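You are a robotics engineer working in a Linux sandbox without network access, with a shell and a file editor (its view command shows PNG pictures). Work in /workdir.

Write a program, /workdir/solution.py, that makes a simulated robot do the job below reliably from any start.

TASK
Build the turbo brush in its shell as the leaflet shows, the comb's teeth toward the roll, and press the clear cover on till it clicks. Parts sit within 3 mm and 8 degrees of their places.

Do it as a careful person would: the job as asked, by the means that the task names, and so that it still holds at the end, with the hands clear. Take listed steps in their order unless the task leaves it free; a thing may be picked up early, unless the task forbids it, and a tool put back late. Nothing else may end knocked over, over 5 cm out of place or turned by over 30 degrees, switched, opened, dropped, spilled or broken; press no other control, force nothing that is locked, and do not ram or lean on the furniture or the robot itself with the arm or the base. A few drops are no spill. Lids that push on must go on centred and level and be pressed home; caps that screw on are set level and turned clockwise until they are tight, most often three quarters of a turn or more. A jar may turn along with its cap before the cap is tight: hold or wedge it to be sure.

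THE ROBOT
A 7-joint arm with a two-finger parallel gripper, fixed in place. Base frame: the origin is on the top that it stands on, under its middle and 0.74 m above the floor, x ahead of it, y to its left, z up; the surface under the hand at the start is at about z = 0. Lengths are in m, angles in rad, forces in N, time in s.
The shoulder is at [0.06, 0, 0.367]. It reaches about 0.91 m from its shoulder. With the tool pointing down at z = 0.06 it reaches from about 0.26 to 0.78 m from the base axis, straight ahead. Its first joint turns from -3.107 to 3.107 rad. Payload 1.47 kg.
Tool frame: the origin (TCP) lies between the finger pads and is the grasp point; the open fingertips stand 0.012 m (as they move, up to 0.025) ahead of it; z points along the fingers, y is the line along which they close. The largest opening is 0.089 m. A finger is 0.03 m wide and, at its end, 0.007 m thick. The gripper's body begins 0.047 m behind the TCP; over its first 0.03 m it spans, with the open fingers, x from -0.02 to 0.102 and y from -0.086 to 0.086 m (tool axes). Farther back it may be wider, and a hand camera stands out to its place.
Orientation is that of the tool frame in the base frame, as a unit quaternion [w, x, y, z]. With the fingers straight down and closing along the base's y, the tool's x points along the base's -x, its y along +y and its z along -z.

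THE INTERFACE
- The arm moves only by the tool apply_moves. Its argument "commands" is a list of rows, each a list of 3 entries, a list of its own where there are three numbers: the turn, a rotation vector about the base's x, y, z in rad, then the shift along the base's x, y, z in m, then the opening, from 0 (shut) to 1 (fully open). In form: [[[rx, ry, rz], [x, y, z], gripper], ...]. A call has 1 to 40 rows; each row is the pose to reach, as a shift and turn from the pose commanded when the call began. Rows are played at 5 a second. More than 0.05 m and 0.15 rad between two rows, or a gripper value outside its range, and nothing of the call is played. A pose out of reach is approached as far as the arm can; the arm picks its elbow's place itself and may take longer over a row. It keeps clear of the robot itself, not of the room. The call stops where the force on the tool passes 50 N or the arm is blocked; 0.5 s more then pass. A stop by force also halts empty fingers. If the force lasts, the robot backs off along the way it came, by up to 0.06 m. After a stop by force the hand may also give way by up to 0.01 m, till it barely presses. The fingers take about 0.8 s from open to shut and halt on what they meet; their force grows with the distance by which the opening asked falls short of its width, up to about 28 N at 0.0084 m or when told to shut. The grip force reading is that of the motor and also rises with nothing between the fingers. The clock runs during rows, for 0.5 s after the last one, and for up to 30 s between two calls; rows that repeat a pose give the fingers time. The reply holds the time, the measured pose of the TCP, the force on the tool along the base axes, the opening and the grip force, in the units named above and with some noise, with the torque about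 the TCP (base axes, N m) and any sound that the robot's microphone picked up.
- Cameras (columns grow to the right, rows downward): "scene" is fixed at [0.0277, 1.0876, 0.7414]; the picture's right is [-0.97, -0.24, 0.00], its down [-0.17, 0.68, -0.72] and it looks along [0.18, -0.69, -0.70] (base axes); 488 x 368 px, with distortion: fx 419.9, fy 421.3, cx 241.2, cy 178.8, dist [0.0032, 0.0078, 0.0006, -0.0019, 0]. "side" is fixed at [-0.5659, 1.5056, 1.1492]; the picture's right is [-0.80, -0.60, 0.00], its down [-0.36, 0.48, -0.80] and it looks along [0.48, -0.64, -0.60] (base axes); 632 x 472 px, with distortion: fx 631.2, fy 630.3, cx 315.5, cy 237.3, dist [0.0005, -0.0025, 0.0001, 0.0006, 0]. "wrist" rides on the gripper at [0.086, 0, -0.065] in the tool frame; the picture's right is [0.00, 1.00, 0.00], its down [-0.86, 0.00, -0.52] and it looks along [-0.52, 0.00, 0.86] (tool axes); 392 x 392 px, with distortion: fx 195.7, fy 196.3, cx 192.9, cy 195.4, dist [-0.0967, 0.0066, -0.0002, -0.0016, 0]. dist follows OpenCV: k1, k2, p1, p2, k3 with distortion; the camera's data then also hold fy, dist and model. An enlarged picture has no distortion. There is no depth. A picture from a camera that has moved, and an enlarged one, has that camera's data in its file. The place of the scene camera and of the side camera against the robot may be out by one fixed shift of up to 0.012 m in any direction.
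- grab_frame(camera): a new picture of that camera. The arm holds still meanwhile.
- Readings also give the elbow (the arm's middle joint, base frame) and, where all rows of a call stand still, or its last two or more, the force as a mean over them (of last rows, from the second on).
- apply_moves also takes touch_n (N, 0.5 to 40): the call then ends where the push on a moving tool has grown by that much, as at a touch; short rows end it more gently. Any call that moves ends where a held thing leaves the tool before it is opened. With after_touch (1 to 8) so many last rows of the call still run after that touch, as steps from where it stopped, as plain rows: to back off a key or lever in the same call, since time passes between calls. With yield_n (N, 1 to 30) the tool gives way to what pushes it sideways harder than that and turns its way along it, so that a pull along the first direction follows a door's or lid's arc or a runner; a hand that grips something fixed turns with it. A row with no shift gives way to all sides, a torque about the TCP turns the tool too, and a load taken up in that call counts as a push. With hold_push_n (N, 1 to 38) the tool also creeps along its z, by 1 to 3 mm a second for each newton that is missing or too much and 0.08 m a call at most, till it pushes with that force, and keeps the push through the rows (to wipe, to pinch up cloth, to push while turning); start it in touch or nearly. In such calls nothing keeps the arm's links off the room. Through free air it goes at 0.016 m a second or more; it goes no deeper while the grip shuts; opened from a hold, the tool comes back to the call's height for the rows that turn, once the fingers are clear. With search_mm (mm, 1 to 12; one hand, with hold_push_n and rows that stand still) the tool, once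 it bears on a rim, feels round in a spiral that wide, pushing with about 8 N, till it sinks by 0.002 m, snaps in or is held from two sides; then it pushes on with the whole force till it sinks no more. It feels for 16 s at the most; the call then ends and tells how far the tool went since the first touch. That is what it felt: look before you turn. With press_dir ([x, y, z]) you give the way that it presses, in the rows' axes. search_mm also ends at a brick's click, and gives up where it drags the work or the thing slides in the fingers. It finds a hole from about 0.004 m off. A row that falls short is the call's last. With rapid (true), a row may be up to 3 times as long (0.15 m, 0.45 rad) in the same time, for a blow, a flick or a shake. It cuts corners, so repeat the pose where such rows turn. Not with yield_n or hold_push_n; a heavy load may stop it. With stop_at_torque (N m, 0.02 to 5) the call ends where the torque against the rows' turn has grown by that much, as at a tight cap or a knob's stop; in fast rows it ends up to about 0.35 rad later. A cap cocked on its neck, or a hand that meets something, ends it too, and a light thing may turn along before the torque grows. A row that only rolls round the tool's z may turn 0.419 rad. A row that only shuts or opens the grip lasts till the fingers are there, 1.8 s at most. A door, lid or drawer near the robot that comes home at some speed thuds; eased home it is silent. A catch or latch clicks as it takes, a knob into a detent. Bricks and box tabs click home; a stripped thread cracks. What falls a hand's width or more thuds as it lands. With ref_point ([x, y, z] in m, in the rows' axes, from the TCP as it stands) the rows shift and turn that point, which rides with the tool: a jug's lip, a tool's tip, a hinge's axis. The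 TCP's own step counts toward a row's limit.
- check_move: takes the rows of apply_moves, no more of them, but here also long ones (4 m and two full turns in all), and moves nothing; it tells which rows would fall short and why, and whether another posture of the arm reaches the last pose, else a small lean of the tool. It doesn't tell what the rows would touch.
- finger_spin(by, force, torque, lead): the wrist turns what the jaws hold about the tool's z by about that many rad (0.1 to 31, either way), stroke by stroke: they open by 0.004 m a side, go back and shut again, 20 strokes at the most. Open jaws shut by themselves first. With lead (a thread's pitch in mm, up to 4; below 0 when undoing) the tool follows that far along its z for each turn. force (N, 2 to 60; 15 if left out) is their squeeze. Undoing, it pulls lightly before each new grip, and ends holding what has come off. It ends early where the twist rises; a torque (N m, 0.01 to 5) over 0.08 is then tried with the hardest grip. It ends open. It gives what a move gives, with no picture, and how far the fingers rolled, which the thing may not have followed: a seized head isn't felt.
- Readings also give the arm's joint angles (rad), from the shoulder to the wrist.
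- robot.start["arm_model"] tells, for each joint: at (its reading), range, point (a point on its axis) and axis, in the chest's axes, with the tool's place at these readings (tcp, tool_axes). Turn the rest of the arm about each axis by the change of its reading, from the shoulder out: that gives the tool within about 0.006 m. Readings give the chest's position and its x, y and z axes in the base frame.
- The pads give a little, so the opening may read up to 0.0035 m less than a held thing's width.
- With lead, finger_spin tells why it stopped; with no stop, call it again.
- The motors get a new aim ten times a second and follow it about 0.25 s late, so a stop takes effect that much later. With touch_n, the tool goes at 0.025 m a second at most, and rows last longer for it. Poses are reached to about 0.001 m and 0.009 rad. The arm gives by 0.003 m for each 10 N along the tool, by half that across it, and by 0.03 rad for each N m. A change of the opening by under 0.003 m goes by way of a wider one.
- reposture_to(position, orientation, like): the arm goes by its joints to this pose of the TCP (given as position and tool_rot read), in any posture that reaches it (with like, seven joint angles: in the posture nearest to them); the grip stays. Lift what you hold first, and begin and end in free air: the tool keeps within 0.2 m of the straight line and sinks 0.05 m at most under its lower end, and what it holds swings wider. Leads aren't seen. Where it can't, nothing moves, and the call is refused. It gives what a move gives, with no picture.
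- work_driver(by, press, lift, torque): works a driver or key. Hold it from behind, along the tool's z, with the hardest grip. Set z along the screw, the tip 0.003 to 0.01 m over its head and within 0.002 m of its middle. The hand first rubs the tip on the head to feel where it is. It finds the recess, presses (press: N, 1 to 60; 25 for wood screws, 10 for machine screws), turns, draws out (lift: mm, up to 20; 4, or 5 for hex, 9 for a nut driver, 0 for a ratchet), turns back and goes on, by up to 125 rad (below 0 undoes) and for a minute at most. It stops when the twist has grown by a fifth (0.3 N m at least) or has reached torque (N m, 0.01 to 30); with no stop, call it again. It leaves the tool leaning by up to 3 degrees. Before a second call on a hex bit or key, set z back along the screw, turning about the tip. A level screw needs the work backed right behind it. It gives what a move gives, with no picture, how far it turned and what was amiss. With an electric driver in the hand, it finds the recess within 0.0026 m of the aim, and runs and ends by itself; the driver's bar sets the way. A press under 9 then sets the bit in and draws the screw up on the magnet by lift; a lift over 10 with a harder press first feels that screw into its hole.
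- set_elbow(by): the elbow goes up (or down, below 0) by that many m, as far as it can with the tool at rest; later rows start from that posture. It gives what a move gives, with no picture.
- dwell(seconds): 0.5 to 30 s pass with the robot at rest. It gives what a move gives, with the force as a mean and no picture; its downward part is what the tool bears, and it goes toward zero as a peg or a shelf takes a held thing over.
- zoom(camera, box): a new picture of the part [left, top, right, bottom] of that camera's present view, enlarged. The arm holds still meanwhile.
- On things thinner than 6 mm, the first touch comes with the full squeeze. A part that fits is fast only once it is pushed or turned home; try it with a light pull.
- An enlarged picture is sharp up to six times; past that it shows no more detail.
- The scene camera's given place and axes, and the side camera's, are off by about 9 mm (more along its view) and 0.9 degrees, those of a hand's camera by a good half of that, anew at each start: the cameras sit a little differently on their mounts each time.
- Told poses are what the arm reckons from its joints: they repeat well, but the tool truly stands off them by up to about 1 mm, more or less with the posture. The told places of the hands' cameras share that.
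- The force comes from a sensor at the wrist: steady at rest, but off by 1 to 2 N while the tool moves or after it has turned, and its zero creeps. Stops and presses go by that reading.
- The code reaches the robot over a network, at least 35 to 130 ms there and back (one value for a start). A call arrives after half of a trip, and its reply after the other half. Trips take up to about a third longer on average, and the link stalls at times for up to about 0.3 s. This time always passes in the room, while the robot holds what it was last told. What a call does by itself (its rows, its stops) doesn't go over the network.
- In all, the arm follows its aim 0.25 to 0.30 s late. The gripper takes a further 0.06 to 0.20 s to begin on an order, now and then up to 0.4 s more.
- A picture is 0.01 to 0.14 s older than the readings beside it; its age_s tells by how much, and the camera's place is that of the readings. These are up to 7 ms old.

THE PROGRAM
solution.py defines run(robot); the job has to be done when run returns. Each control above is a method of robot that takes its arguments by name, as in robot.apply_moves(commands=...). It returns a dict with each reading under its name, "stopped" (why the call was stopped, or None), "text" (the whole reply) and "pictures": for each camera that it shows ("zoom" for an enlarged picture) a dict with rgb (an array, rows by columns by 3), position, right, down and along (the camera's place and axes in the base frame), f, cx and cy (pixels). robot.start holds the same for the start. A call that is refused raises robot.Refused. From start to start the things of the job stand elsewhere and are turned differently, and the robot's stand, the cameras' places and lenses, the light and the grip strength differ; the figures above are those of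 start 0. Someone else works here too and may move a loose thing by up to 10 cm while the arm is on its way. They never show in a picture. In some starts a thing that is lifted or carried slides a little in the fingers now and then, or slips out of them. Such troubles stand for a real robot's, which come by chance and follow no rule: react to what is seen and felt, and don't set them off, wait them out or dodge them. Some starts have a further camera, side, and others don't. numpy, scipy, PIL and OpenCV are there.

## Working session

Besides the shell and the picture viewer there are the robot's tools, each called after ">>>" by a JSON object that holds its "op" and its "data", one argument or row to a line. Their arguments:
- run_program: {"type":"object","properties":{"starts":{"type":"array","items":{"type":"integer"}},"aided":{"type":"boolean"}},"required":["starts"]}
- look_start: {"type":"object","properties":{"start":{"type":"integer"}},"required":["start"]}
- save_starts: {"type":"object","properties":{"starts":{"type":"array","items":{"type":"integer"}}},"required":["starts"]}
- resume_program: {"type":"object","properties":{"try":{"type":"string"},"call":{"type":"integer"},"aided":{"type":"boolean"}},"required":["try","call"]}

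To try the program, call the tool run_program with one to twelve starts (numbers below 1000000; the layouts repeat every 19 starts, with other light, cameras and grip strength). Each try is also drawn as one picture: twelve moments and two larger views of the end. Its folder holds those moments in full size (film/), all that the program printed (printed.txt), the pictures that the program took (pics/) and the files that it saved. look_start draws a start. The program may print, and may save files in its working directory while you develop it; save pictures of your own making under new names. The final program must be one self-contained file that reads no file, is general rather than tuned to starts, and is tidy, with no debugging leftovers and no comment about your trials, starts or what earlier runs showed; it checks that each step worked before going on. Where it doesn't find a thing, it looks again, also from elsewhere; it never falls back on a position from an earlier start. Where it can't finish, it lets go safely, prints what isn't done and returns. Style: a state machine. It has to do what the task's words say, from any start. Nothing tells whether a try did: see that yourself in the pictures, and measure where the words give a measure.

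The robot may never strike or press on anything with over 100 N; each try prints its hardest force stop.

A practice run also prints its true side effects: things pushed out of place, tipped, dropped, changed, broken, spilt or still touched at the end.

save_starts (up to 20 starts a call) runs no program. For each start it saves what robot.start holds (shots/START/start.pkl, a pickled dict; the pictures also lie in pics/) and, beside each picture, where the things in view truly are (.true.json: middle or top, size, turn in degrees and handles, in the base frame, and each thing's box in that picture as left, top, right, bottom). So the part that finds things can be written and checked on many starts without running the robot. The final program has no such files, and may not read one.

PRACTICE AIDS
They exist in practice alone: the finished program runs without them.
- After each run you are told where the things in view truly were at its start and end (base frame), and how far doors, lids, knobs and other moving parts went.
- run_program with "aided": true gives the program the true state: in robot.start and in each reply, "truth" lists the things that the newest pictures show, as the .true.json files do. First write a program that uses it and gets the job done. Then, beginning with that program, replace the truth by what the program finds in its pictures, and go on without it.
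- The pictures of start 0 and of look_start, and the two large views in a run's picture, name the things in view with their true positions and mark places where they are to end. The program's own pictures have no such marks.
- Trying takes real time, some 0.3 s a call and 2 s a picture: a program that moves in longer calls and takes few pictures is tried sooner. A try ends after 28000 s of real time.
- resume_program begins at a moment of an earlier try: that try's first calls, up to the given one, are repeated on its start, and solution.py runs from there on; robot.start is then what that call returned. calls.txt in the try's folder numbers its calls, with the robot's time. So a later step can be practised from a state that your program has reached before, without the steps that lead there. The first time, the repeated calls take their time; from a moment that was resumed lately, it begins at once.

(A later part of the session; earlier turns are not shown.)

View /workdir/pics/m1.png

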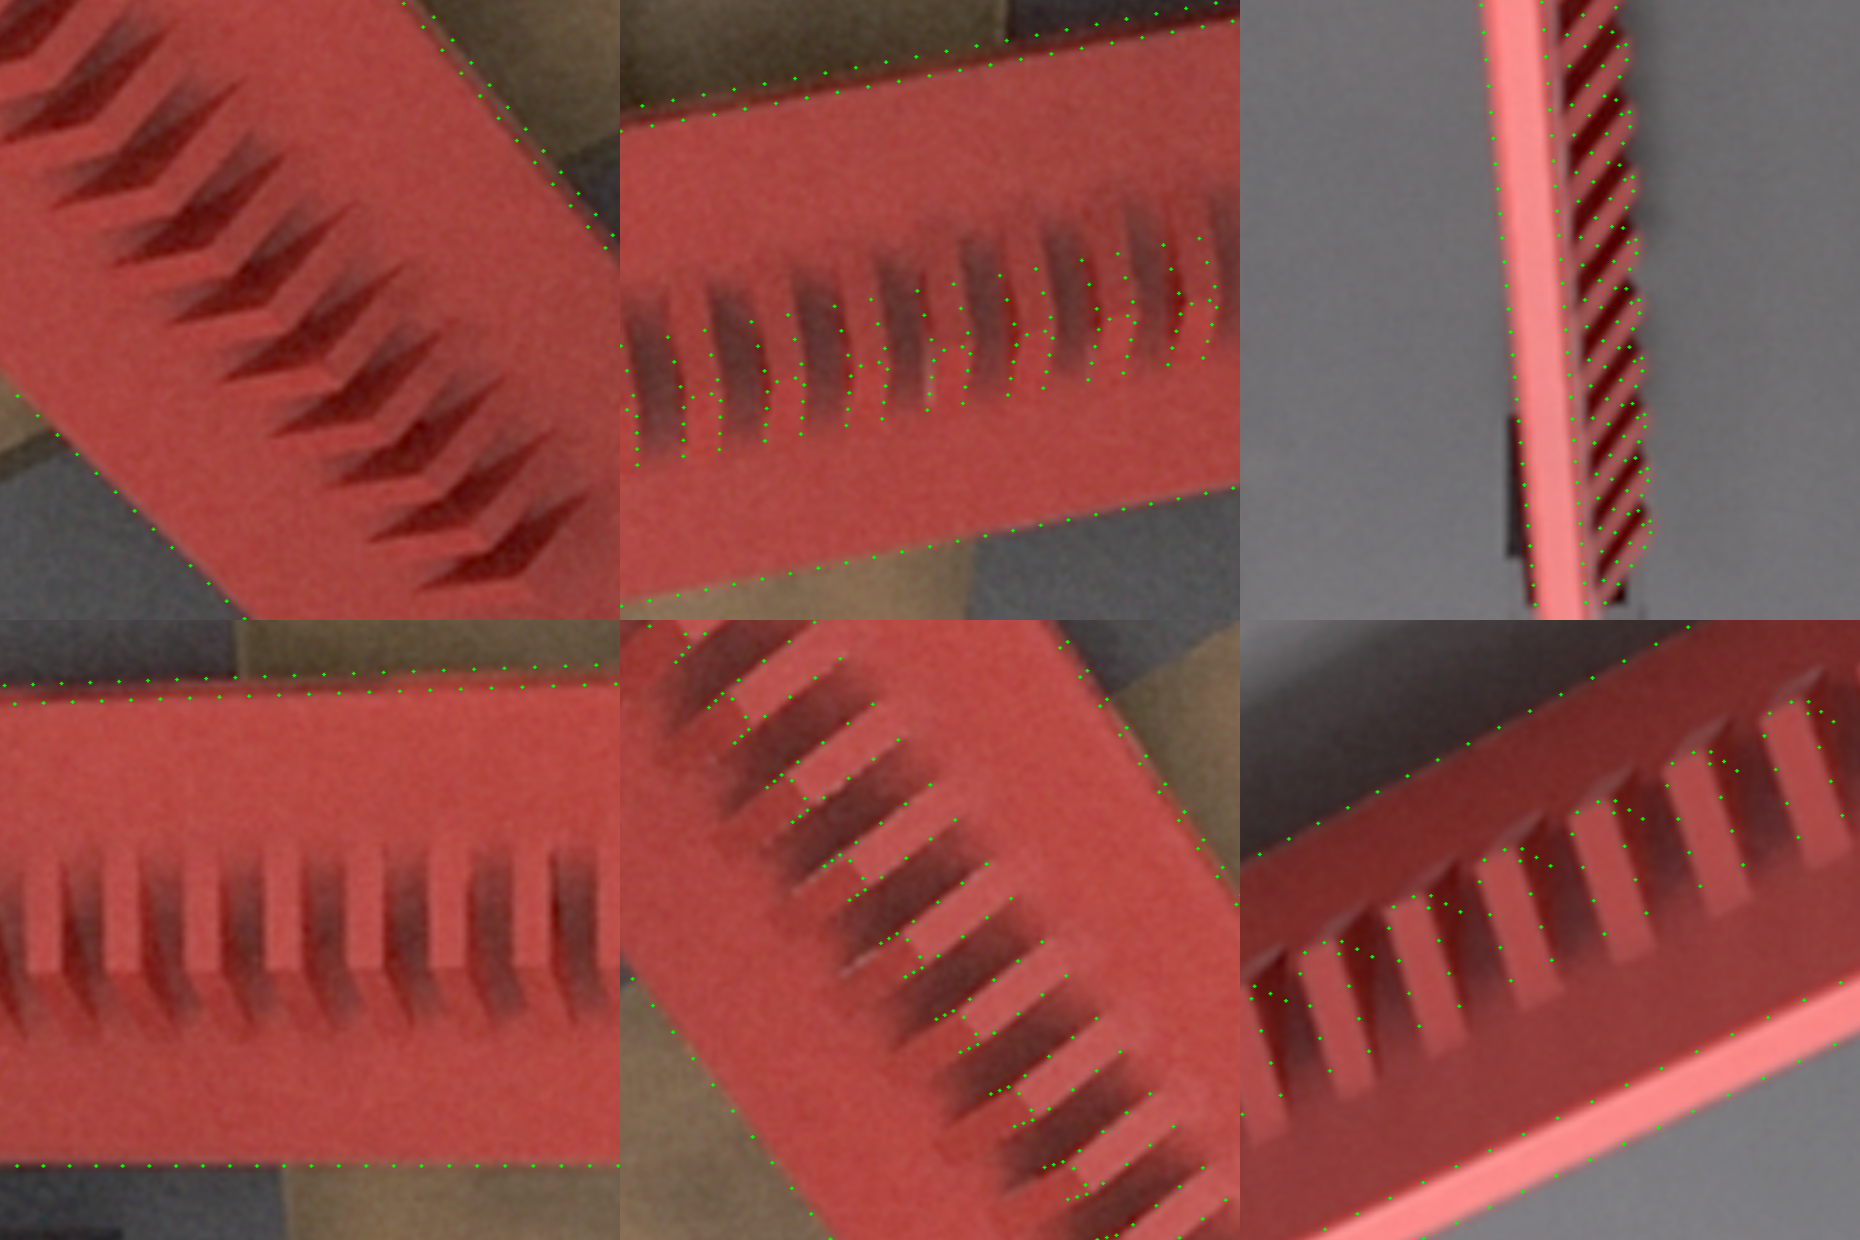

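```bash
cd /workdir/dev; ls; wc -l src/*; cat mk.sh; cat src/00_head* src/10_geometry* src/20_models*
```

```text
c1.py
c2.py
c6.npy
c7.npy
cal1.py
cal2.py
cal3.py
calib.pkl
col1.py
col2.py
colours.pkl
dbg.py
devlib.py
e1.py
e2.py
e3.py
err10.npy
g_hand.py
g_parts.py
g_parts2.py
g_shell.py
g_shell2.py
kin0.py
lg.sh
lib0.py
meas.py
mk.sh
mont.py
ov.py
p1.py
p2.py
pans
parts.pkl
poses.pkl
q1.py
q2.py
replay.py
s1.py
s2.py
shell.pkl
shell2.pkl
src
src_bak1
t_plan.py
t_search.py
t_truth.py
tables.pkl
v1.py
v2.py
x1.py
   21 src/00_head.py
  225 src/10_geometry.py
   94 src/20_models.py
  349 src/30_vision.py
  192 src/40_arm.py
  200 src/50_plan.py
  152 src/60_scene.py
  305 src/70_job.py
 1538 total
#!/bin/bash
# mk.sh [dbg.py [RESUME-tuple]]
cd /workdir/dev; cat src/*.py $1 > ../solution.py
[ -n "$2" ] && sed -i "s/^RESUME = None/RESUME = $2/" ../solution.py
python -c "import ast;ast.parse(open('/workdir/solution.py').read())" && wc -l ../solution.py
"""Builds the turbo brush in its shell and presses the clear cover on.

Every thing of the job is a model made of convex solids. The hand camera finds each one by its
colours and edges; a planner picks a grip that clears the surroundings both where the part lies and
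where it goes. A state machine takes the parts in the leaflet's order and checks each step by touch
and by sight.

Lengths are in mm and poses are 4 x 4 matrices; only the class Arm speaks the robot's units.
"""
import collections
import contextlib
import enum
import functools
import itertools

import cv2
import numpy as np
from scipy.linalg import block_diag
from scipy.ndimage import gaussian_filter1d
from scipy.spatial import ConvexHull, KDTree
from scipy.spatial.transform import Rotation


# ---------------------------------------------------------------------------------------------
# Poses and solids
# ---------------------------------------------------------------------------------------------

def shift(x=0.0, y=0.0, z=0.0):
    pose = np.eye(4)
    pose[:3, 3] = x, y, z
    return pose


def turn(axis, degrees):
    """Rotation about the axis 'x', 'y' or 'z'."""
    i, j = {'x': (1, 2), 'y': (2, 0), 'z': (0, 1)}[axis]
    cos, sin = np.cos(np.radians(degrees)), np.sin(np.radians(degrees))
    pose = np.eye(4)
    pose[i, i], pose[i, j], pose[j, i], pose[j, j] = cos, -sin, sin, cos
    return pose


def twist(step):
    """Pose of a shift and a rotation vector, given as six numbers."""
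    pose = shift(*step[:3])
    pose[:3, :3] = Rotation.from_rotvec(step[3:]).as_matrix()
    return pose


def untwist(pose):
    return np.r_[pose[:3, 3], Rotation.from_matrix(pose[:3, :3]).as_rotvec()]


def inverse(pose):
    result = np.eye(4)
    result[:3, :3] = pose[:3, :3].T
    result[:3, 3] = -pose[:3, 3] @ pose[:3, :3]
    return result


def carry(pose, points):
    return np.asarray(points, float) @ pose[:3, :3].T + pose[:3, 3]


def unit(vectors):
    return vectors / np.maximum(np.linalg.norm(vectors, axis=-1, keepdims=True), 1e-9)


def thinned(items, most):
    return items[np.linspace(0, len(items) - 1, min(most, len(items))).astype(int)]


def heading(pose):
    """Direction of the pose's x axis, seen from above, in degrees."""
    return np.degrees(np.arctan2(pose[1, 0], pose[0, 0]))


def box(xs, ys, zs):
    return np.array(list(itertools.product(xs, ys, zs)), float)


def prism(axis, ends, outline):
    """A convex outline drawn out along an axis; it lists the two other coordinates in order."""
    return np.vstack([np.insert(np.array(outline, float), 'xyz'.index(axis), end, axis=1) for end in ends])


def rod(axis, ends, diameter, sides=20):
    angles = np.arange(sides) * 2 * np.pi / sides
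    radius = diameter / 2 * (1 + (np.pi / sides) ** 2 / 6)
    return prism(axis, ends, radius * np.c_[np.cos(angles), np.sin(angles)])


def both_sides(solids, axis='x'):
    """The solids and their mirror images."""
    sign = np.where(np.arange(3) == 'xyz'.index(axis), -1, 1)
    return list(solids) + [solid * sign for solid in solids]


def moved(pose, solids):
    return [carry(pose, solid) for solid in solids]


def inset(path, depth):
    """The open path, moved to its left by depth."""
    along = unit(np.diff(np.array(path, float), axis=0))
    left = np.c_[-along[:, 1], along[:, 0]]
    before, after = np.vstack([left[:1], left]), np.vstack([left, left[-1:]])
    return path + depth * (before + after) / (1 + (before * after).sum(1))[:, None]


def walls(path, profile):
    """Solids that follow the path with a cross-section of (depth to the left, height) corners."""
    rings = [np.insert(inset(path, depth), 2, height, axis=1) for depth, height in profile]
    return [np.vstack([ring[i:i + 2] for ring in rings]) for i in range(len(path) - 1)]


class Model:
    """A union of coloured convex solids, with points sampled along its edges and over its faces.

    The colour named first is its main one; alike are the turns that leave it as it is."""

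    def __init__(self, step, alike=(np.eye(4),), **solids_by_colour):
        self.step, self.main_colour = step, next(iter(solids_by_colour))
        self.alike, self.spins = np.array(alike), len(alike) > 2
        self.solids = [solid for solids in solids_by_colour.values() for solid in solids]
        self.colours = np.array([colour for colour, solids in solids_by_colour.items() for _ in solids])
        self.corners = np.vstack(self.solids)
        self.centre = (self.corners.min(0) + self.corners.max(0)) / 2
        self.radius = np.linalg.norm(self.corners - self.centre, axis=1).max()
        self.balls = np.array([np.r_[solid.mean(0), np.linalg.norm(solid - solid.mean(0), axis=1).max()]
                               for solid in self.solids])
        self.planes, edges, faces = zip(*(self._sample(index) for index in range(len(self.solids))))
        self.first_plane = np.cumsum([0] + [len(planes) for planes in self.planes[:-1]])
        self.all_planes = np.vstack(self.planes)
        self.edges = self._true_edges(np.vstack(edges), np.repeat(self.colours, [len(e) for e in edges]))
        self.sharp = (self.edges[:, 2] * self.edges[:, 3]).sum(1) < 0.9
        skin = np.vstack(faces)
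        exposed = self.distance(skin[:, 0] + 0.2 * skin[:, 1]) > 0
        self.skin = skin[exposed]
        self.skin_colour = np.repeat(self.colours, [len(f) for f in faces])[exposed]
        self.patch = self.skin[self.skin_colour == self.main_colour, 0].mean(0)
        self.cloud = np.vstack([self.skin[:, 0], self.edges[self.sharp, 0]])

    def _sample(self, index):
        """Planes of a solid, its edge samples (point, direction, two normals, two ways across the
        faces) and its face samples (point, normal)."""
        solid = self.solids[index]
        hull = ConvexHull(solid)
        face = (np.abs(hull.equations[:, None] - hull.equations).max(2) < 1e-3).argmax(1)
        normals = hull.equations[:, :3]
        edges, faces = [], []
        for i, k in itertools.product(range(len(face)), range(3)):
            j = hull.neighbors[i, k]
            if face[i] < face[j]:
                start, end = solid[np.delete(hull.simplices[i], k)]
                along = unit(end - start)
                across = np.cross(along, normals[[i, j]])
                across *= np.sign((across * normals[[j, i]]).sum(1))[:, None]
                count = int(np.ceil(np.linalg.norm(end - start) / self.step))
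                edges += [[start + (end - start) * (n + 0.5) / count, along, normals[i], normals[j], *across]
                          for n in range(count)]
        triangles = solid[hull.simplices]
        sides = triangles[:, 1:] - triangles[:, :1]
        area = np.linalg.norm(np.cross(sides[:, 0], sides[:, 1]), axis=1) / 2
        count = int(area.sum() / self.step ** 2 / 2) + 4
        which = np.searchsorted(np.cumsum(area), (np.arange(count) + 0.5) / count * area.sum())
        mix = np.outer(np.arange(count), [0.7549, 0.5698]) % 1
        mix = np.where(mix.sum(1, keepdims=True) > 1, 1 - mix, mix)
        faces = np.stack([triangles[which, 0] + (mix[:, :, None] * sides[which]).sum(1), normals[which]], 1)
        return hull.equations[np.unique(face)], np.array(edges), faces

    def _true_edges(self, edges, colours):
        """Leaves out the edges that are buried, and the seams where like-coloured faces run on."""
        point = edges[:, 0]
        keep = np.zeros(len(edges), bool)
        for side in (0, 1):
            keep |= self.distance(point - 0.1 * edges[:, 4 + side] + 0.05 * edges[:, 2 + side]) > 0
        for side in (0, 1):
            beyond, out = point + 0.3 * edges[:, 4 + side], 0.1 * edges[:, 2 + side]
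            under = self._distances(beyond - out)
            keep &= ~((under.min(1) < 0) & (self.colours[under.argmin(1)] == colours)
                      & (self.distance(beyond + out) > 0) & ((edges[:, 2] * edges[:, 3]).sum(1) < 0.9))
        return edges[keep]

    def _distances(self, points):
        heights = points @ self.all_planes[:, :3].T + self.all_planes[:, 3]
        return np.maximum.reduceat(heights, self.first_plane, axis=1)

    def distance(self, points):
        """A lower bound of the distance of each point from the model; negative inside it."""
        return self._distances(points).min(1)

    def nearest_alike(self, pose, other):
        """The pose that looks like the first and is turned least against the second."""
        twins = pose @ self.alike
        return twins[(twins[:, :3, :3] * other[:3, :3]).sum((1, 2)).argmax()]

    def apart(self, pose, other):
        """How far two poses are apart, in mm and in degrees."""
        step = inverse(other) @ self.nearest_alike(pose, other)
        cosine = step[0, 0] if self.spins else (np.trace(step[:3, :3]) - 1) / 2
        return np.linalg.norm(carry(step, self.centre) - self.centre), np.degrees(np.arccos(np.clip(cosine, -1, 1)))

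    def hides(self, points, eye):
        """Which points the model hides from the eye."""
        rays = points - eye
        lengths = np.linalg.norm(rays, axis=1)
        rays = rays / lengths[:, None]
        to_balls = self.balls[:, :3] - eye
        near = (to_balls ** 2).sum(1) - (rays @ to_balls.T) ** 2 < self.balls[:, 3] ** 2
        hidden = np.zeros(len(points), bool)
        for index in np.flatnonzero(near.any(0) & (self.colours != 'clear')):
            chosen = np.flatnonzero(near[:, index] & ~hidden)
            planes = self.planes[index]
            rate = rays[chosen] @ planes[:, :3].T + 1e-12
            crossing = -(planes[:, :3] @ eye + planes[:, 3] + 0.03) / rate
            enter = np.where(rate < 0, crossing, 0).max(1)
            leave = np.where(rate > 0, crossing, np.inf).min(1)
            hidden[chosen] = enter < np.minimum(leave, lengths[chosen] - 0.2)
        return hidden

    def outline(self, eye):
        """Points and directions of the edges that face the eye."""
        facing = (self.edges[:, 2:4] * (eye - self.edges[:, :1])).sum(2) > 0
        return self.edges[np.where(self.sharp, facing.any(1), facing.sum(1) == 1), :2]


class Body:
    """A model in a pose: in the base frame, or in the tool frame while it is held."""

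    def __init__(self, model, pose, held=False):
        self.model, self.pose, self.held = model, pose, held

    def pose_in(self, view):
        return view.tool @ self.pose if self.held else self.pose

    @property
    def middle(self):
        return carry(self.pose, self.model.centre)

    @property
    def corners(self):
        return carry(self.pose, self.model.corners)

    def distance(self, points):
        return self.model.distance(carry(inverse(self.pose), points))


# ---------------------------------------------------------------------------------------------
# The things of the job and the robot's hand. The shell's y points to its neck, z = 0 is the table.
# ---------------------------------------------------------------------------------------------

def fork(thickness, width, notch, foot, seat, top, chamfer):
    """An upright with a notch for an axle along x."""
    ends = (-thickness / 2, thickness / 2)
    prong = [(notch / 2, foot), (width / 2, foot), (width / 2, top), (notch / 2 + chamfer, top), (notch / 2, top - 3)]
    return both_sides([prism('x', ends, prong)], 'y') + [box(ends, (-notch / 2, notch / 2), (foot, seat))]


def comb_holder(foot):
    cheek = prism('x', (45.4, 50.5), [(2, foot), (4.5, foot), (4.5, foot + 13), (3.3, foot + 13), (2, foot + 10.3)])
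    return both_sides([cheek], 'y') + [box((50.5, 53.5), (-4.5, 4.5), (foot, foot + 13))]


def neck_cradle(foot, top):
    """A trough along y."""
    ends = (-18.8, 18.8)
    cheek = prism('y', ends, [(7.3, foot), (21.9, foot), (21.9, top), (18.8, top), (7.3, top - 11.5)])
    return both_sides([cheek]) + [box((-7.3, 7.3), ends, (foot, top - 11.5))]


def make_shell():
    path = np.array([(0, -82), (78, -82), (86, -74), (86, 10), (36, 54), (21.9, 54)])
    inner = inset(path, 6.25)
    half = walls(path, [(0, 9), (0, 21), (4.5, 21), (4.5, 9)]) + walls(path, [(4.5, 9), (4.5, 26.9), (6.25, 26.9), (6.25, 9)])
    half += [prism('z', (9, 13), [*inner[:3], (79.75, -59), (0, -59)]), box((61.15, 79.75), (-59, -33), (9, 13)),
             prism('z', (9, 13), [(0, -33), (79.75, -33), *inner[3:5], (0, inner[4, 1])])]
    socket = (both_sides([prism('y', (-10.9, 10.9), [(4.3, 13), (6.2, 13), (6.2, 20), (4.3, 18)])])
              + both_sides([prism('x', (-6.2, 6.2), [(8.4, 13), (10.9, 13), (10.9, 20), (8.4, 17.5)])], 'y'))
    half += moved(shift(67.3, -46), socket) + moved(shift(0, -69), comb_holder(13))
    solids = both_sides(half) + moved(shift(0, 63.15), neck_cradle(9, 28.9)) + [box((-19.7, 19.7), (37.3, 39.1), (13, 16.8))]
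    for x, y in (-67, -16), (-45.5, -16), (-45.5, 11), (22.8, 11):
        solids += moved(shift(x, y), fork(4, 12.7, 6.8, 13, 32.7, 42, 1.75))
    return Model(3.0, dark=solids)


def make_cover():
    path = np.array([(0, -68), (78, -68), (86, -60), (86, 24), (36, 68), (23, 68)])
    roof = (30.6, 31.8, 44.8, 44)
    dome = [(side * x, y, z) for (x, y), top in zip(path[1:], roof) for side in (-1, 1) for z in (6, top)]
    handle = prism('x', (-6.8, 6.8), [(-25.3, 37.2), (17.7, 43.8), (13.7, 58), (-21.8, 58)])
    return Model(3.0, purple=[handle], clear=[np.array(dome)], rim=both_sides(walls(path, [(0, 0), (0, 6), (2.2, 6), (2.2, 0)])))


def finger_reach(gap):
    """How far the fingertips stand ahead of the tool's origin."""
    return np.sqrt(55 ** 2 - (gap / 2 - 9) ** 2) - 29.9


@functools.lru_cache(maxsize=None)
def hand_model(gap):
    """The fingers at this opening, their links and the gripper's body, in the tool frame."""
    y, z = gap / 2, finger_reach(gap)
    finger = [box((-15.5, 15.5), (y, y + 7.4), (z - 39, z)), box((-9, 9), (y, y + 14.3), (z - 39, z - 9)),
              prism('x', (-15.5, 15.5), [(y + 2, z - 39), (y + 14, z - 39), (y + 18, z - 46), (27, -78), (13, -78)]),
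              prism('x', (-9, 9), [(y + 14, z - 39), (y + 34, z - 57), (y + 42, z - 70), (45, -95), (20, -76)])]
    housing = np.vstack([box((-20, 20), (-42, 42), (-47,)), box((-37, 37), (-50, 50), (-85, -150))])
    return Model(12.0, dark=both_sides(finger, 'y') + [housing, box((-60, -37), (-17, 17), (-120, -80))],
                 clear=[box((70, 102), (-17, 17), (-100, -47)), box((30, 80), (-8, 8), (-150, -90)), rod('z', (-290, -150), 96, 8)])


SPINS = [turn('x', angle) for angle in range(0, 360, 10)]
SHELL = make_shell()
SHELL_BOARD = Model(4.0, wood=[box((-99.8, 99.8), (-97.8, 95.7), (0, 8.6))],
                    white=both_sides([box((86.7, 96.4), (-65.9, 7.8), (8.6, 17.5))])
                    + [box((-29.8, 29.8), (-92.5, -82.7), (8.6, 17.5)), box((-18, 18), (82.2, 91.8), (8.6, 17.5))])
SHELL_ON_BOARD = Model(4.0, dark=SHELL.solids, wood=SHELL_BOARD.solids[:1], white=SHELL_BOARD.solids[1:])
AXLE_BOARD = Model(4.0, wood=[box((-85, 85), (-130, 130), (0, 9))] + moved(shift(36, 81), neck_cradle(9, 28))
                   + [solid for x, y in ((-67.3, -95), (67.3, -95), (-31.2, -15), (37.2, -15), (-55.7, 75), (-34.2, 75))
                      for solid in moved(shift(x, y), fork(4, 12.7, 6.8, 9, 31, 37, 1.75))])
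COMB_BOARD = Model(4.0, dark=[box((-75, 75), (-78, 22), (0, 9))] + both_sides(comb_holder(9)))
WALL = Model(200.0, clear=[box((-900, 1200), (445, 900), (0, 1200))])
LEAFLET = Model(15.0, white=[prism('x', (-210, 210), [(-96, 0), (96, 265), (96, 0)])])
STAND = Model(8.0, dark=[box((-140, 139), (-130, 216), (68, 103)), rod('z', (0, 68), 220),
                         carry(shift(-85, 160), rod('z', (103, 600), 70, 8))],
              white=moved(shift(60), [rod('z', (103, 116), 130), rod('z', (116, 240), 104), rod('z', (240, 430), 190)]))

BLOCK = Model(1.2, [np.eye(4), turn('z', 180)], brass=fork(8, 16, 6.7, 0, 12, 25, 2.8))
COMB = Model(1.8, red=[box((-49.8, 49.8), (-1.5, 1.5), (0, 30))]
             + [prism('x', (x - 1.1, x + 1.1), [(1, 12.3), (5.3, 15), (1, 22.5)]) for x in range(-40, 41, 5)])
ROLL = Model(2.0, SPINS, purple=[rod('x', (-48.1, -45), 32.1, 28), rod('x', (-45, 56.9), 21, 24),
                                 rod('x', (56.9, 60), 32.1, 28), rod('x', (60, 63.1), 10.8, 16)],
             white=[rod('x', (-60.1, -52), 27.2), rod('x', (-63.1, -48), 10.8, 16)], steel=[rod('x', (-73.8, 73.8), 5.8, 16)])
GEAR = Model(1.5, SPINS + [turn('z', 180) @ spin for spin in SPINS],
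             orange=[rod('x', (-8.35, 8.35), 10.8, 16), rod('x', (-4, 4), 37.6, 32)], steel=[rod('x', (-14.6, 14.6), 5.8, 16)])
TURBINE = Model(2.0, SPINS, green=[rod('x', (-26.4, -22.3), 10.8, 16), rod('x', (0.3, 32.4), 42.9, 32), rod('x', (32.4, 36.4), 10.8, 16)],
                brass=[rod('x', (-43.6, -35.6), 19.3)], steel=[rod('x', (-35.6, 44.4), 5.8, 16)])
NECK = Model(2.0, SPINS, grey=[rod('x', (-33, -28.7), 41, 32), rod('x', (-28.7, 33), 35, 32)],
             mark=[rod('x', (-33.1, 33.1), 30, 32)] + [rod('x', (x, x + 1.3), 35.6, 32) for x in (19, 23, 27)])
COVER = make_cover()
```

```bash
cd /workdir/dev; cat src/30_vision*
```

```text
# ---------------------------------------------------------------------------------------------
# Fitting models to pictures
# ---------------------------------------------------------------------------------------------

# How far off a pose may be: three shifts in mm and three turns in degrees.
ANYWHERE, ON_LEVEL, IN_HAND = (10, 10, 10, 15, 15, 15), (10, 10, 0.02, 0.02, 0.02, 10), (0.6, 0.3, 1.2, 0.5, 1.5, 0.5)
PADS = shift(z=19)
NEUTRAL = np.array([0.17, -0.1])
# log(red / green), log(blue / green) and log brightness against the table's, then their spreads:
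# along the way from neutral to that tint, across it, and in brightness.
PALETTE = {'table': (0.0, 0.0, -0.1, 0.04, 0.025, 0.5), 'clear': (0.15, 0.04, -0.1, 0.03, 0.035, 0.35),
           'dark': (0.15, -0.06, -0.7, 0.035, 0.035, 0.4), 'grey': (0.155, -0.07, 0.22, 0.02, 0.02, 0.3),
           'white': (0.19, -0.135, 0.4, 0.025, 0.025, 0.45), 'wood': (0.37, -0.43, -0.05, 0.08, 0.035, 0.45),
           'brass': (0.36, -0.76, -0.35, 0.22, 0.08, 0.5), 'orange': (0.82, -0.85, -0.55, 0.25, 0.16, 0.5),
           'red': (1.05, -0.11, -0.8, 0.28, 0.07, 0.5), 'purple': (0.5, 0.5, -0.55, 0.22, 0.08, 0.5),
           'green': (-0.48, -0.76, -0.9, 0.28, 0.2, 0.55)}


class Optics:
    """What is known of the hand camera: how it sits off its told place, and the table's colour in it."""

    def __init__(self):
        self.error, self.table = np.eye(4), None


class View:
    """An undistorted picture, the camera that took it, and the hand as it stood then."""

    def __init__(self, picture, optics, tool=None, hand=None):
        self.image = picture['rgb'].astype(np.float32)
        self.size = np.array(self.image.shape[1::-1])
        self.focal, self.middle = picture['f'], np.array([picture['cx'], picture['cy']])
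        self.told = told_camera(picture)
        self.optics, self.tool, self.hands = optics, tool, [hand] * (hand is not None)

    @property
    def camera(self):
        return self.told @ self.optics.error

    def colours(self):
        """For each colour of the palette, how likely each pixel is to show it, from 0 to 255."""
        logs = np.log((cv2.GaussianBlur(self.image, (0, 0), 1.0) + 8) / (self.optics.table + 8).astype(np.float32))
        red, blue, light = logs[..., 0] - logs[..., 1], logs[..., 2] - logs[..., 1], logs.mean(2)
        odds = {}
        for name, (mean_red, mean_blue, mean_light, along, across, shade) in PALETTE.items():
            cos, sin = unit(np.array([mean_red, mean_blue]) - NEUTRAL).tolist()
            r, b = red - mean_red, blue - mean_blue
            misfit = ((cos * r + sin * b) / along) ** 2 + ((cos * b - sin * r) / across) ** 2 + ((light - mean_light) / shade) ** 2
            odds[name] = (1 + misfit / 8) ** -5.5 / (along * across) ** 0.5
        total = sum(odds.values()) + 0.02
        return {name: (255 * odds[name] / total).astype(np.uint8) for name in odds}

    def open_pixels(self, bodies):
        """1 for the pixels that neither the hand nor one of the bodies covers, else 0."""
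        mask = np.ones(self.image.shape[:2], np.uint8)
        for body in bodies + self.hands:
            for solid, colour in zip(body.model.solids, body.model.colours):
                pixels, depth = self.project(carry(body.pose_in(self), solid))
                if colour != 'clear' and depth.max() > 20:
                    cv2.fillConvexPoly(mask, cv2.convexHull(np.clip(pixels, -3e4, 3e4).astype(np.int32)), 0)
        return cv2.erode(mask, np.ones((5, 5), np.uint8))

    def project(self, points):
        local = carry(inverse(self.camera), points)
        depth = np.maximum(local[..., 2], 1.0)
        return local[..., :2] / depth[..., None] * self.focal + self.middle, depth

    def on_level(self, pixels, height):
        """Where the rays through the pixels meet a level plane."""
        camera = self.camera
        rays = (np.asarray(pixels) - self.middle) / self.focal @ camera[:3, :2].T + camera[:3, 2]
        return camera[:3, 3] + rays * (height - camera[2, 3]) / np.minimum(rays[..., 2:], -1e-3)

    def sees(self, points, bodies, margin=3):
        """Which points lie in the picture with neither the hand nor one of the bodies in front."""
        pixels, _ = self.project(points)
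        seen = np.all((pixels > margin) & (pixels < self.size - 1 - margin), axis=1)
        for body in bodies + self.hands:
            if seen.any():
                back = inverse(body.pose_in(self))
                seen[seen] = ~body.model.hides(carry(back, points[seen]), carry(back, self.camera[:3, 3]))
        return seen

    def edges_of(self, body, others):
        """The body's visible edge points, their pixels, the picture's normals there, and mm per pixel."""
        pose = body.pose_in(self)
        outline = body.model.outline(carry(inverse(pose), self.camera[:3, 3]))
        points, along = carry(pose, outline[:, 0]), outline[:, 1] @ pose[:3, :3].T
        seen = self.sees(points, [body] + others)
        points, along = points[seen], along[seen]
        pixels, depth = self.project(points)
        tangent = unit(self.project(points + 0.1 * along)[0] - pixels)
        return points, pixels, tangent[:, ::-1] * [1, -1], depth / self.focal

    def edges_near(self, pixels, normals, span):
        """The four clearest edges on a line across each pixel: their offsets and clearness, 0 to 1."""
        steps = np.arange(-span, span + 1)
        line = pixels[:, None] + steps[:, None] * normals[:, None]
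        sideways = 1.5 * normals[:, None, ::-1] * [1, -1]
        profile = sum(sample(self.image, line + k * sideways) for k in (-1, 0, 1)) / 3
        slope = np.linalg.norm(gaussian_filter1d(profile, 1.0, axis=1, order=1, mode='nearest'), axis=2)
        before, here, after = slope[:, :-2], slope[:, 1:-1], slope[:, 2:]
        contrast = np.where((here > before) & (here >= after), here / np.sqrt(profile[:, 1:-1].mean(2) + 20), 0)
        offsets = steps[1:-1] + (after - before) / np.maximum(4 * here - 2 * (before + after), 1e-6)
        best = np.argsort(-contrast, axis=1)[:, :4]
        contrast = np.take_along_axis(contrast, best, 1)
        clearness = contrast ** 4 / (contrast ** 4 + 0.25 ** 4) * np.minimum(0.5 + contrast / 3, 1)
        return np.where(contrast > 0, np.take_along_axis(offsets, best, 1), 0), clearness


def told_camera(picture):
    pose = shift(*1000 * np.array(picture['position']))
    axes = np.array([picture['right'], picture['down'], picture['along']]).T
    pose[:3, :3] = Rotation.from_matrix(axes).as_matrix()
    return pose


def stitch(pictures):
    """One picture out of overlapping enlargements that were taken from the same place."""
    spans = np.array([(np.array([(0, 0), np.subtract(p['rgb'].shape[1::-1], 1)]) - (p['cx'], p['cy'])) / p['f'] for p in pictures])
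    low, high = spans[:, 0].min(0), spans[:, 1].max(0)
    low = np.where(spans[:, 0] < low + 0.35, spans[:, 0], -np.inf).max(0)
    high = np.where(spans[:, 1] > high - 0.35, spans[:, 1], np.inf).min(0)
    focal = 0.9 * max(picture['f'] for picture in pictures)
    rgb = np.zeros((*((high - low) * focal).astype(int)[::-1], 3), np.uint8)
    for picture, span in sorted(zip(pictures, spans), key=lambda pair: pair[0]['f']):
        scale = np.c_[np.eye(2) * focal / picture['f'], (span[0] - low) * focal]
        cv2.warpAffine(picture['rgb'], scale, rgb.shape[1::-1], rgb, cv2.INTER_CUBIC, cv2.BORDER_TRANSPARENT)
    return {**pictures[0], 'rgb': rgb, 'f': focal, 'cx': -low[0] * focal, 'cy': -low[1] * focal}


def table_colour(views):
    """The colour of the table, which is the bluest large area in the pictures."""
    colours = np.vstack([cv2.resize(view.image, None, fx=0.1, fy=0.1, interpolation=cv2.INTER_AREA).reshape(-1, 3) for view in views])
    colours = colours[colours.min(1) > 30]
    tints = np.log((colours[:, [0, 2]] + 8) / (colours[:, [1]] + 8))
    chosen = np.argsort(tints[:, 1] - tints[:, 0])[int(0.85 * len(tints)):]
    for _ in range(4):
        chosen = np.linalg.norm(tints - np.median(tints[chosen], axis=0), axis=1) < 0.06
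    return np.exp(np.insert(np.median(tints[chosen], axis=0), 1, 0)) * (np.median(colours[chosen, 1]) + 8) - 8


def sample(image, pixels, border=cv2.BORDER_REPLICATE):
    return cv2.remap(image, pixels.astype(np.float32), None, cv2.INTER_LINEAR, borderMode=border)


def edge_terms(view, body, others, reach):
    """For each visible edge point: how it moves across its edge with the body's pose and with the
    camera's, the picture's edges within reach (all in mm), their clearness and the blur."""
    points, pixels, normals, scale = view.edges_of(body, others)
    if len(points) < 4:
        return None
    offsets, clearness = view.edges_near(pixels, normals, int(np.clip(reach / np.median(scale), 2, 50)) + 2)
    camera = view.camera
    local = carry(inverse(camera), points)
    across = np.c_[normals, -(normals * local[:, :2]).sum(1) / local[:, 2]]
    to_body = inverse(body.pose_in(view)) @ camera
    by_body = across @ to_body[:3, :3].T
    rates = np.c_[by_body, np.cross(carry(to_body, local), by_body), -across, -np.cross(local, across)]
    return rates, offsets * scale[:, None], clearness, np.hypot(0.2, 0.6 * scale)


def firmness(doubt, body=None):
    """The weight that holds a pose where it is. A doubt is about the body's own axes, or those of the pads that hold it."""
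    weights = np.diag(np.r_[doubt[:3], np.radians(doubt[3:])] ** -2.0)
    if body and body.held:
        pose = inverse(PADS) @ body.pose
        axes = pose[:3, :3]
        rates = np.block([[axes, np.cross(pose[:3, 3], axes.T).T], [0 * axes, axes]])
        weights = rates.T @ weights @ rates
    weights[3, 3] += 1e8 * bool(body and body.model.spins)
    return weights


def refine(bodies, views, others, reach, doubt, camera_doubt=None):
    """Moves the bodies till their edges lie on those of the pictures. With camera_doubt the camera's error is fitted too."""
    count = 6 * len(bodies)
    stiffness = block_diag(*[firmness(doubt, body) for body in bodies], firmness(camera_doubt or (1e-6,) * 6))
    total = np.zeros(count + 6)
    for width in np.geomspace(reach, 0.5, int(np.log2(reach / 0.5) * 1.3) + 2):
        rows = []
        for view, (index, body) in itertools.product(views, enumerate(bodies)):
            terms = edge_terms(view, body, [other for other in [*bodies, *others] if other is not body], width * 1.5)
            if terms:
                rates = np.zeros((len(terms[0]), count + 6))
                rates[:, 6 * index:6 * index + 6], rates[:, count:] = terms[0][:, :6], terms[0][:, 6:]
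                rows.append((rates, *terms[1:], np.full(len(rates), body.model.step / 8)))
        if not rows:
            return
        rates, offsets, clearness, blur, share = (np.concatenate(column) for column in zip(*rows))
        step = np.zeros(count + 6)
        for spread in np.geomspace(width / 1.5, width / 4, 6):
            sigma = np.hypot(spread, blur)
            match = clearness * np.exp(-0.5 * ((offsets - (rates @ step)[:, None]) / sigma[:, None]) ** 2)
            match *= (share / sigma ** 2 / (match.sum(1) + 0.25))[:, None]
            step = np.linalg.solve((rates.T * match.sum(1)) @ rates + stiffness, rates.T @ (match * offsets).sum(1) - stiffness @ total)
        total += step
        for index, body in enumerate(bodies):
            body.pose = body.pose @ twist(step[6 * index:6 * index + 6])
        if camera_doubt:
            views[0].optics.error = views[0].optics.error @ twist(step[count:])


def edge_hits(body, views, others):
    """For each visible edge point of the body, how well the pictures bear it out, from 0 to 1."""
    hits = [np.empty(0)]
    for view in views:
        terms = edge_terms(view, body, [other for other in others if other is not body], 1.0)
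        if terms:
            _, offsets, clearness, blur = terms
            hits.append((clearness * np.exp(-0.5 * (offsets / (1.5 * blur[:, None])) ** 2)).max(1))
    return np.concatenate(hits)


def edge_support(body, views, others=()):
    """The share of the body's visible edges that the pictures bear out."""
    hits = edge_hits(body, views, others)
    return float(hits.sum() / (len(hits) + body.model.sharp.sum() // 25 + 5))


def colour_support(body, views, others=()):
    """The share of the body's visible faces of its main colour that the pictures show in that colour."""
    model, hits, weights = body.model, [0.0], [5.0]
    skin = thinned(model.skin[model.skin_colour == model.main_colour], 400)
    for view in views:
        pose = body.pose_in(view)
        points = carry(pose, skin[:, 0])
        facing = (unit(view.camera[:3, 3] - points) * (skin[:, 1] @ pose[:3, :3].T)).sum(1)
        seen = (facing > 0.2) & view.sees(points, [body] + [other for other in others if other is not body])
        if seen.any():
            hits += list(sample(view.colours[model.main_colour], view.project(points[None, seen])[0])[0] / 255)
            weights += list(facing[seen])
    return float(np.average(hits, weights=weights))


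def likeness(body, views, others=()):
    return edge_support(body, views, others) * min(1.0, colour_support(body, views, others) / 0.6)


def evidence(body, views, others):
    """A measure to choose between poses of one thing: unlike likeness, it grows with each edge that a pose explains."""
    return (edge_hits(body, views, others) - 0.35).sum() * colour_support(body, views, others)


def colour_peaks(model, beliefs, middle, radius, heights):
    """Points where several views agree on a patch of the model's main colour, the best first."""
    size = 0.8 * np.ptp(model.skin[model.skin_colour == model.main_colour, 0], axis=0).max()
    cell = max(2.0, size / 12)
    steps = np.arange(-radius, radius, cell)
    grid = np.stack(np.meshgrid(heights, middle[1] + steps, middle[0] + steps, indexing='ij')[::-1], -1)
    total, count = np.zeros(grid.shape[:3], np.float32), np.full(grid.shape[:3], 0.3, np.float32)
    for view, belief in beliefs:
        for level, points in enumerate(grid):
            shown = sample(belief[model.main_colour], view.project(points)[0], cv2.BORDER_CONSTANT)
            total[level] += (shown + 0.5) * (shown != 0)
            count[level] += shown != 0
    near, far = (np.array([cv2.GaussianBlur(level, (0, 0), blur * size / cell) for level in total / count]) for blur in (0.3, 0.9))
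    strength, level = (near - far).max(0), (near - far).argmax(0)
    rows, columns = np.nonzero((strength == cv2.dilate(strength, np.ones((13, 13)))) & (strength > max(0.04, 0.25 * strength.max())))
    order = np.argsort(-strength[rows, columns])
    return grid[level[rows, columns], rows, columns][order]


def colour_fit(model, poses, beliefs, steps, level):
    """Shifts and turns each pose till the model covers most of its own colours; gives the best first."""
    chosen = thinned(np.flatnonzero(np.isin(model.skin_colour, list(PALETTE)) & (model.skin[:, 1, 2] > (-0.5 if level else -2))), 260)
    skin, colours = model.skin[chosen].astype(np.float32), model.skin_colour[chosen]
    lowest = -(model.corners @ poses[:, 2, :3].T).min(0)
    for step in steps:
        points, normals = (skin[:, k] @ poses[:, :3, :3].transpose(0, 2, 1) for k in (0, 1))
        ways = np.stack([*np.eye(3)[:, None, None] + 0 * points, np.cross((0, 0, 1 / model.radius), points)], 1)
        points = points + poses[:, None, :3, 3]
        trials = points[:, None] + step * np.concatenate([ways, -ways, 0 * ways[:, :1]], 1)
        scores = np.zeros((len(poses), 9))
        for view, belief in beliefs:
            facing = np.maximum((unit(view.camera[:3, 3] - points) * normals).sum(2), 0)
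            pixels = view.project(trials)[0].reshape(-1, len(skin), 2)
            for colour in set(colours):
                shown = sample(belief[colour], pixels[:, colours == colour], cv2.BORDER_CONSTANT)
                scores += (shown.reshape(*scores.shape, -1) * facing[:, None, colours == colour]).sum(2)
        ahead, back, here = scores[:, :4], scores[:, 4:8], scores[:, 8:]
        moves = step * np.clip((ahead - back) / np.maximum(4 * here - 2 * (ahead + back), 1e-3), -1, 1) * (1, 1, not level, 1)
        poses[:, :3, 3] += moves[:, :3]
        poses[:, :3, :3] = Rotation.from_rotvec(moves[:, 3:] * (0, 0, 1 / model.radius)).as_matrix() @ poses[:, :3, :3]
        poses[:, 2, 3] = np.maximum(poses[:, 2, 3], lowest)
    return poses[np.argsort(-scores.max(1))]


def settle(body, views, others, doubt=ANYWHERE, reach=4.0):
    """Refines the body's pose. Teeth, ribs and bristles fit in several places, so it tries those too."""
    others = [other for other in others if other is not body]
    refine([body], views, others, reach, doubt)
    best, slides = evidence(body, views, others), [shift(4.5), shift(-4.5)]
    turns = [turn(axis, angle) for axis in 'yz' for angle in (7, -7) if doubt[3 + 'xyz'.index(axis)] > 1]
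    jolts = slides + turns if body.model.radius > 30 else []
    while jolts:
        trial = Body(body.model, body.pose @ jolts.pop(0))
        refine([trial], views, others, 2.5, doubt)
        score = evidence(trial, views, others)
        if score > best + 0.02 * abs(best) + 0.5:
            body.pose, best, jolts = trial.pose, score, slides + jolts[-len(turns):]
    return body


def settle_any_way_round(body, views, others, doubt=ANYWHERE):
    """The body settled, or the same turned end for end or upside down if the pictures speak for that."""
    model, pivot = body.model, shift(*body.model.patch)
    axes = 'z' if model.spins or doubt is ON_LEVEL or model is COVER else 'zyx'
    settle(body, views, others, doubt)
    poses = [body.pose @ pivot @ turn(axis, 180) @ inverse(pivot) for axis in axes]
    twins = [settle(Body(model, pose), views, others, doubt) for pose in poses if model.apart(pose, body.pose)[1] > 90]
    return max([body] + twins, key=lambda twin: evidence(twin, views, others))


def search(model, rests, views, middle, radius, known, hiding, level=False):
    """The likeliest body of that model near middle, and its likeness.

    rests are the ways in which it may lie, known the other bodies, and hiding those of them whose
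    pixels tell nothing of it. A level body stands flat on the table."""
    beliefs = []
    for view in views:
        mask = view.open_pixels(hiding).astype(np.float32)
        beliefs.append((view, {colour: (view.colours[colour] / np.float32(255) - 0.5) * mask
                               for colour in set(model.colours) & set(PALETTE)}))
    stride, doubt, found = min(model.radius / 3, 16), ON_LEVEL if level else ANYWHERE, []

    def weigh(pose):
        body = Body(model, pose)
        refine([body], views, known, max(5.0, model.radius / 10), np.minimum(doubt, (10, 10, 10, *0.5 + 15 * np.abs(pose[2, :3]))))
        return body, likeness(body, views, known)

    for peak in colour_peaks(model, beliefs, middle, radius, [model.patch[2]] if level else [6, 18, 30, 42])[:5]:
        poses = np.array([turn('z', yaw) @ rest for rest in rests for yaw in range(0, 360, 20)])
        poses[:, :3, 3] = peak - poses[:, :3, :3] @ model.patch
        seeing, distinct = [pair for pair in beliefs if pair[0].sees(peak[None], [], -60)[0]], []
        for pose in colour_fit(model, poses, seeing, [stride] * (6 if level else 3) + [stride / 2] * 2, level):
            if len(distinct) < 2 * len(rests) and all(model.apart(pose, other)[1] > 25 or abs(pose[2, 0] - other[2, 0]) > 0.1
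                                                      for other in distinct):
                distinct.append(pose)
        poses = colour_fit(model, np.array(distinct), seeing, np.geomspace(stride, 1, 8), level)
        if colour_support(Body(model, poses[0]), views, known) > 0.3:
            found += map(weigh, poses)
    if not found:
        return None, 0.0
    best = settle_any_way_round(max(found, key=lambda pair: pair[1])[0], views, known, doubt)
    return best, likeness(best, views, known)
```

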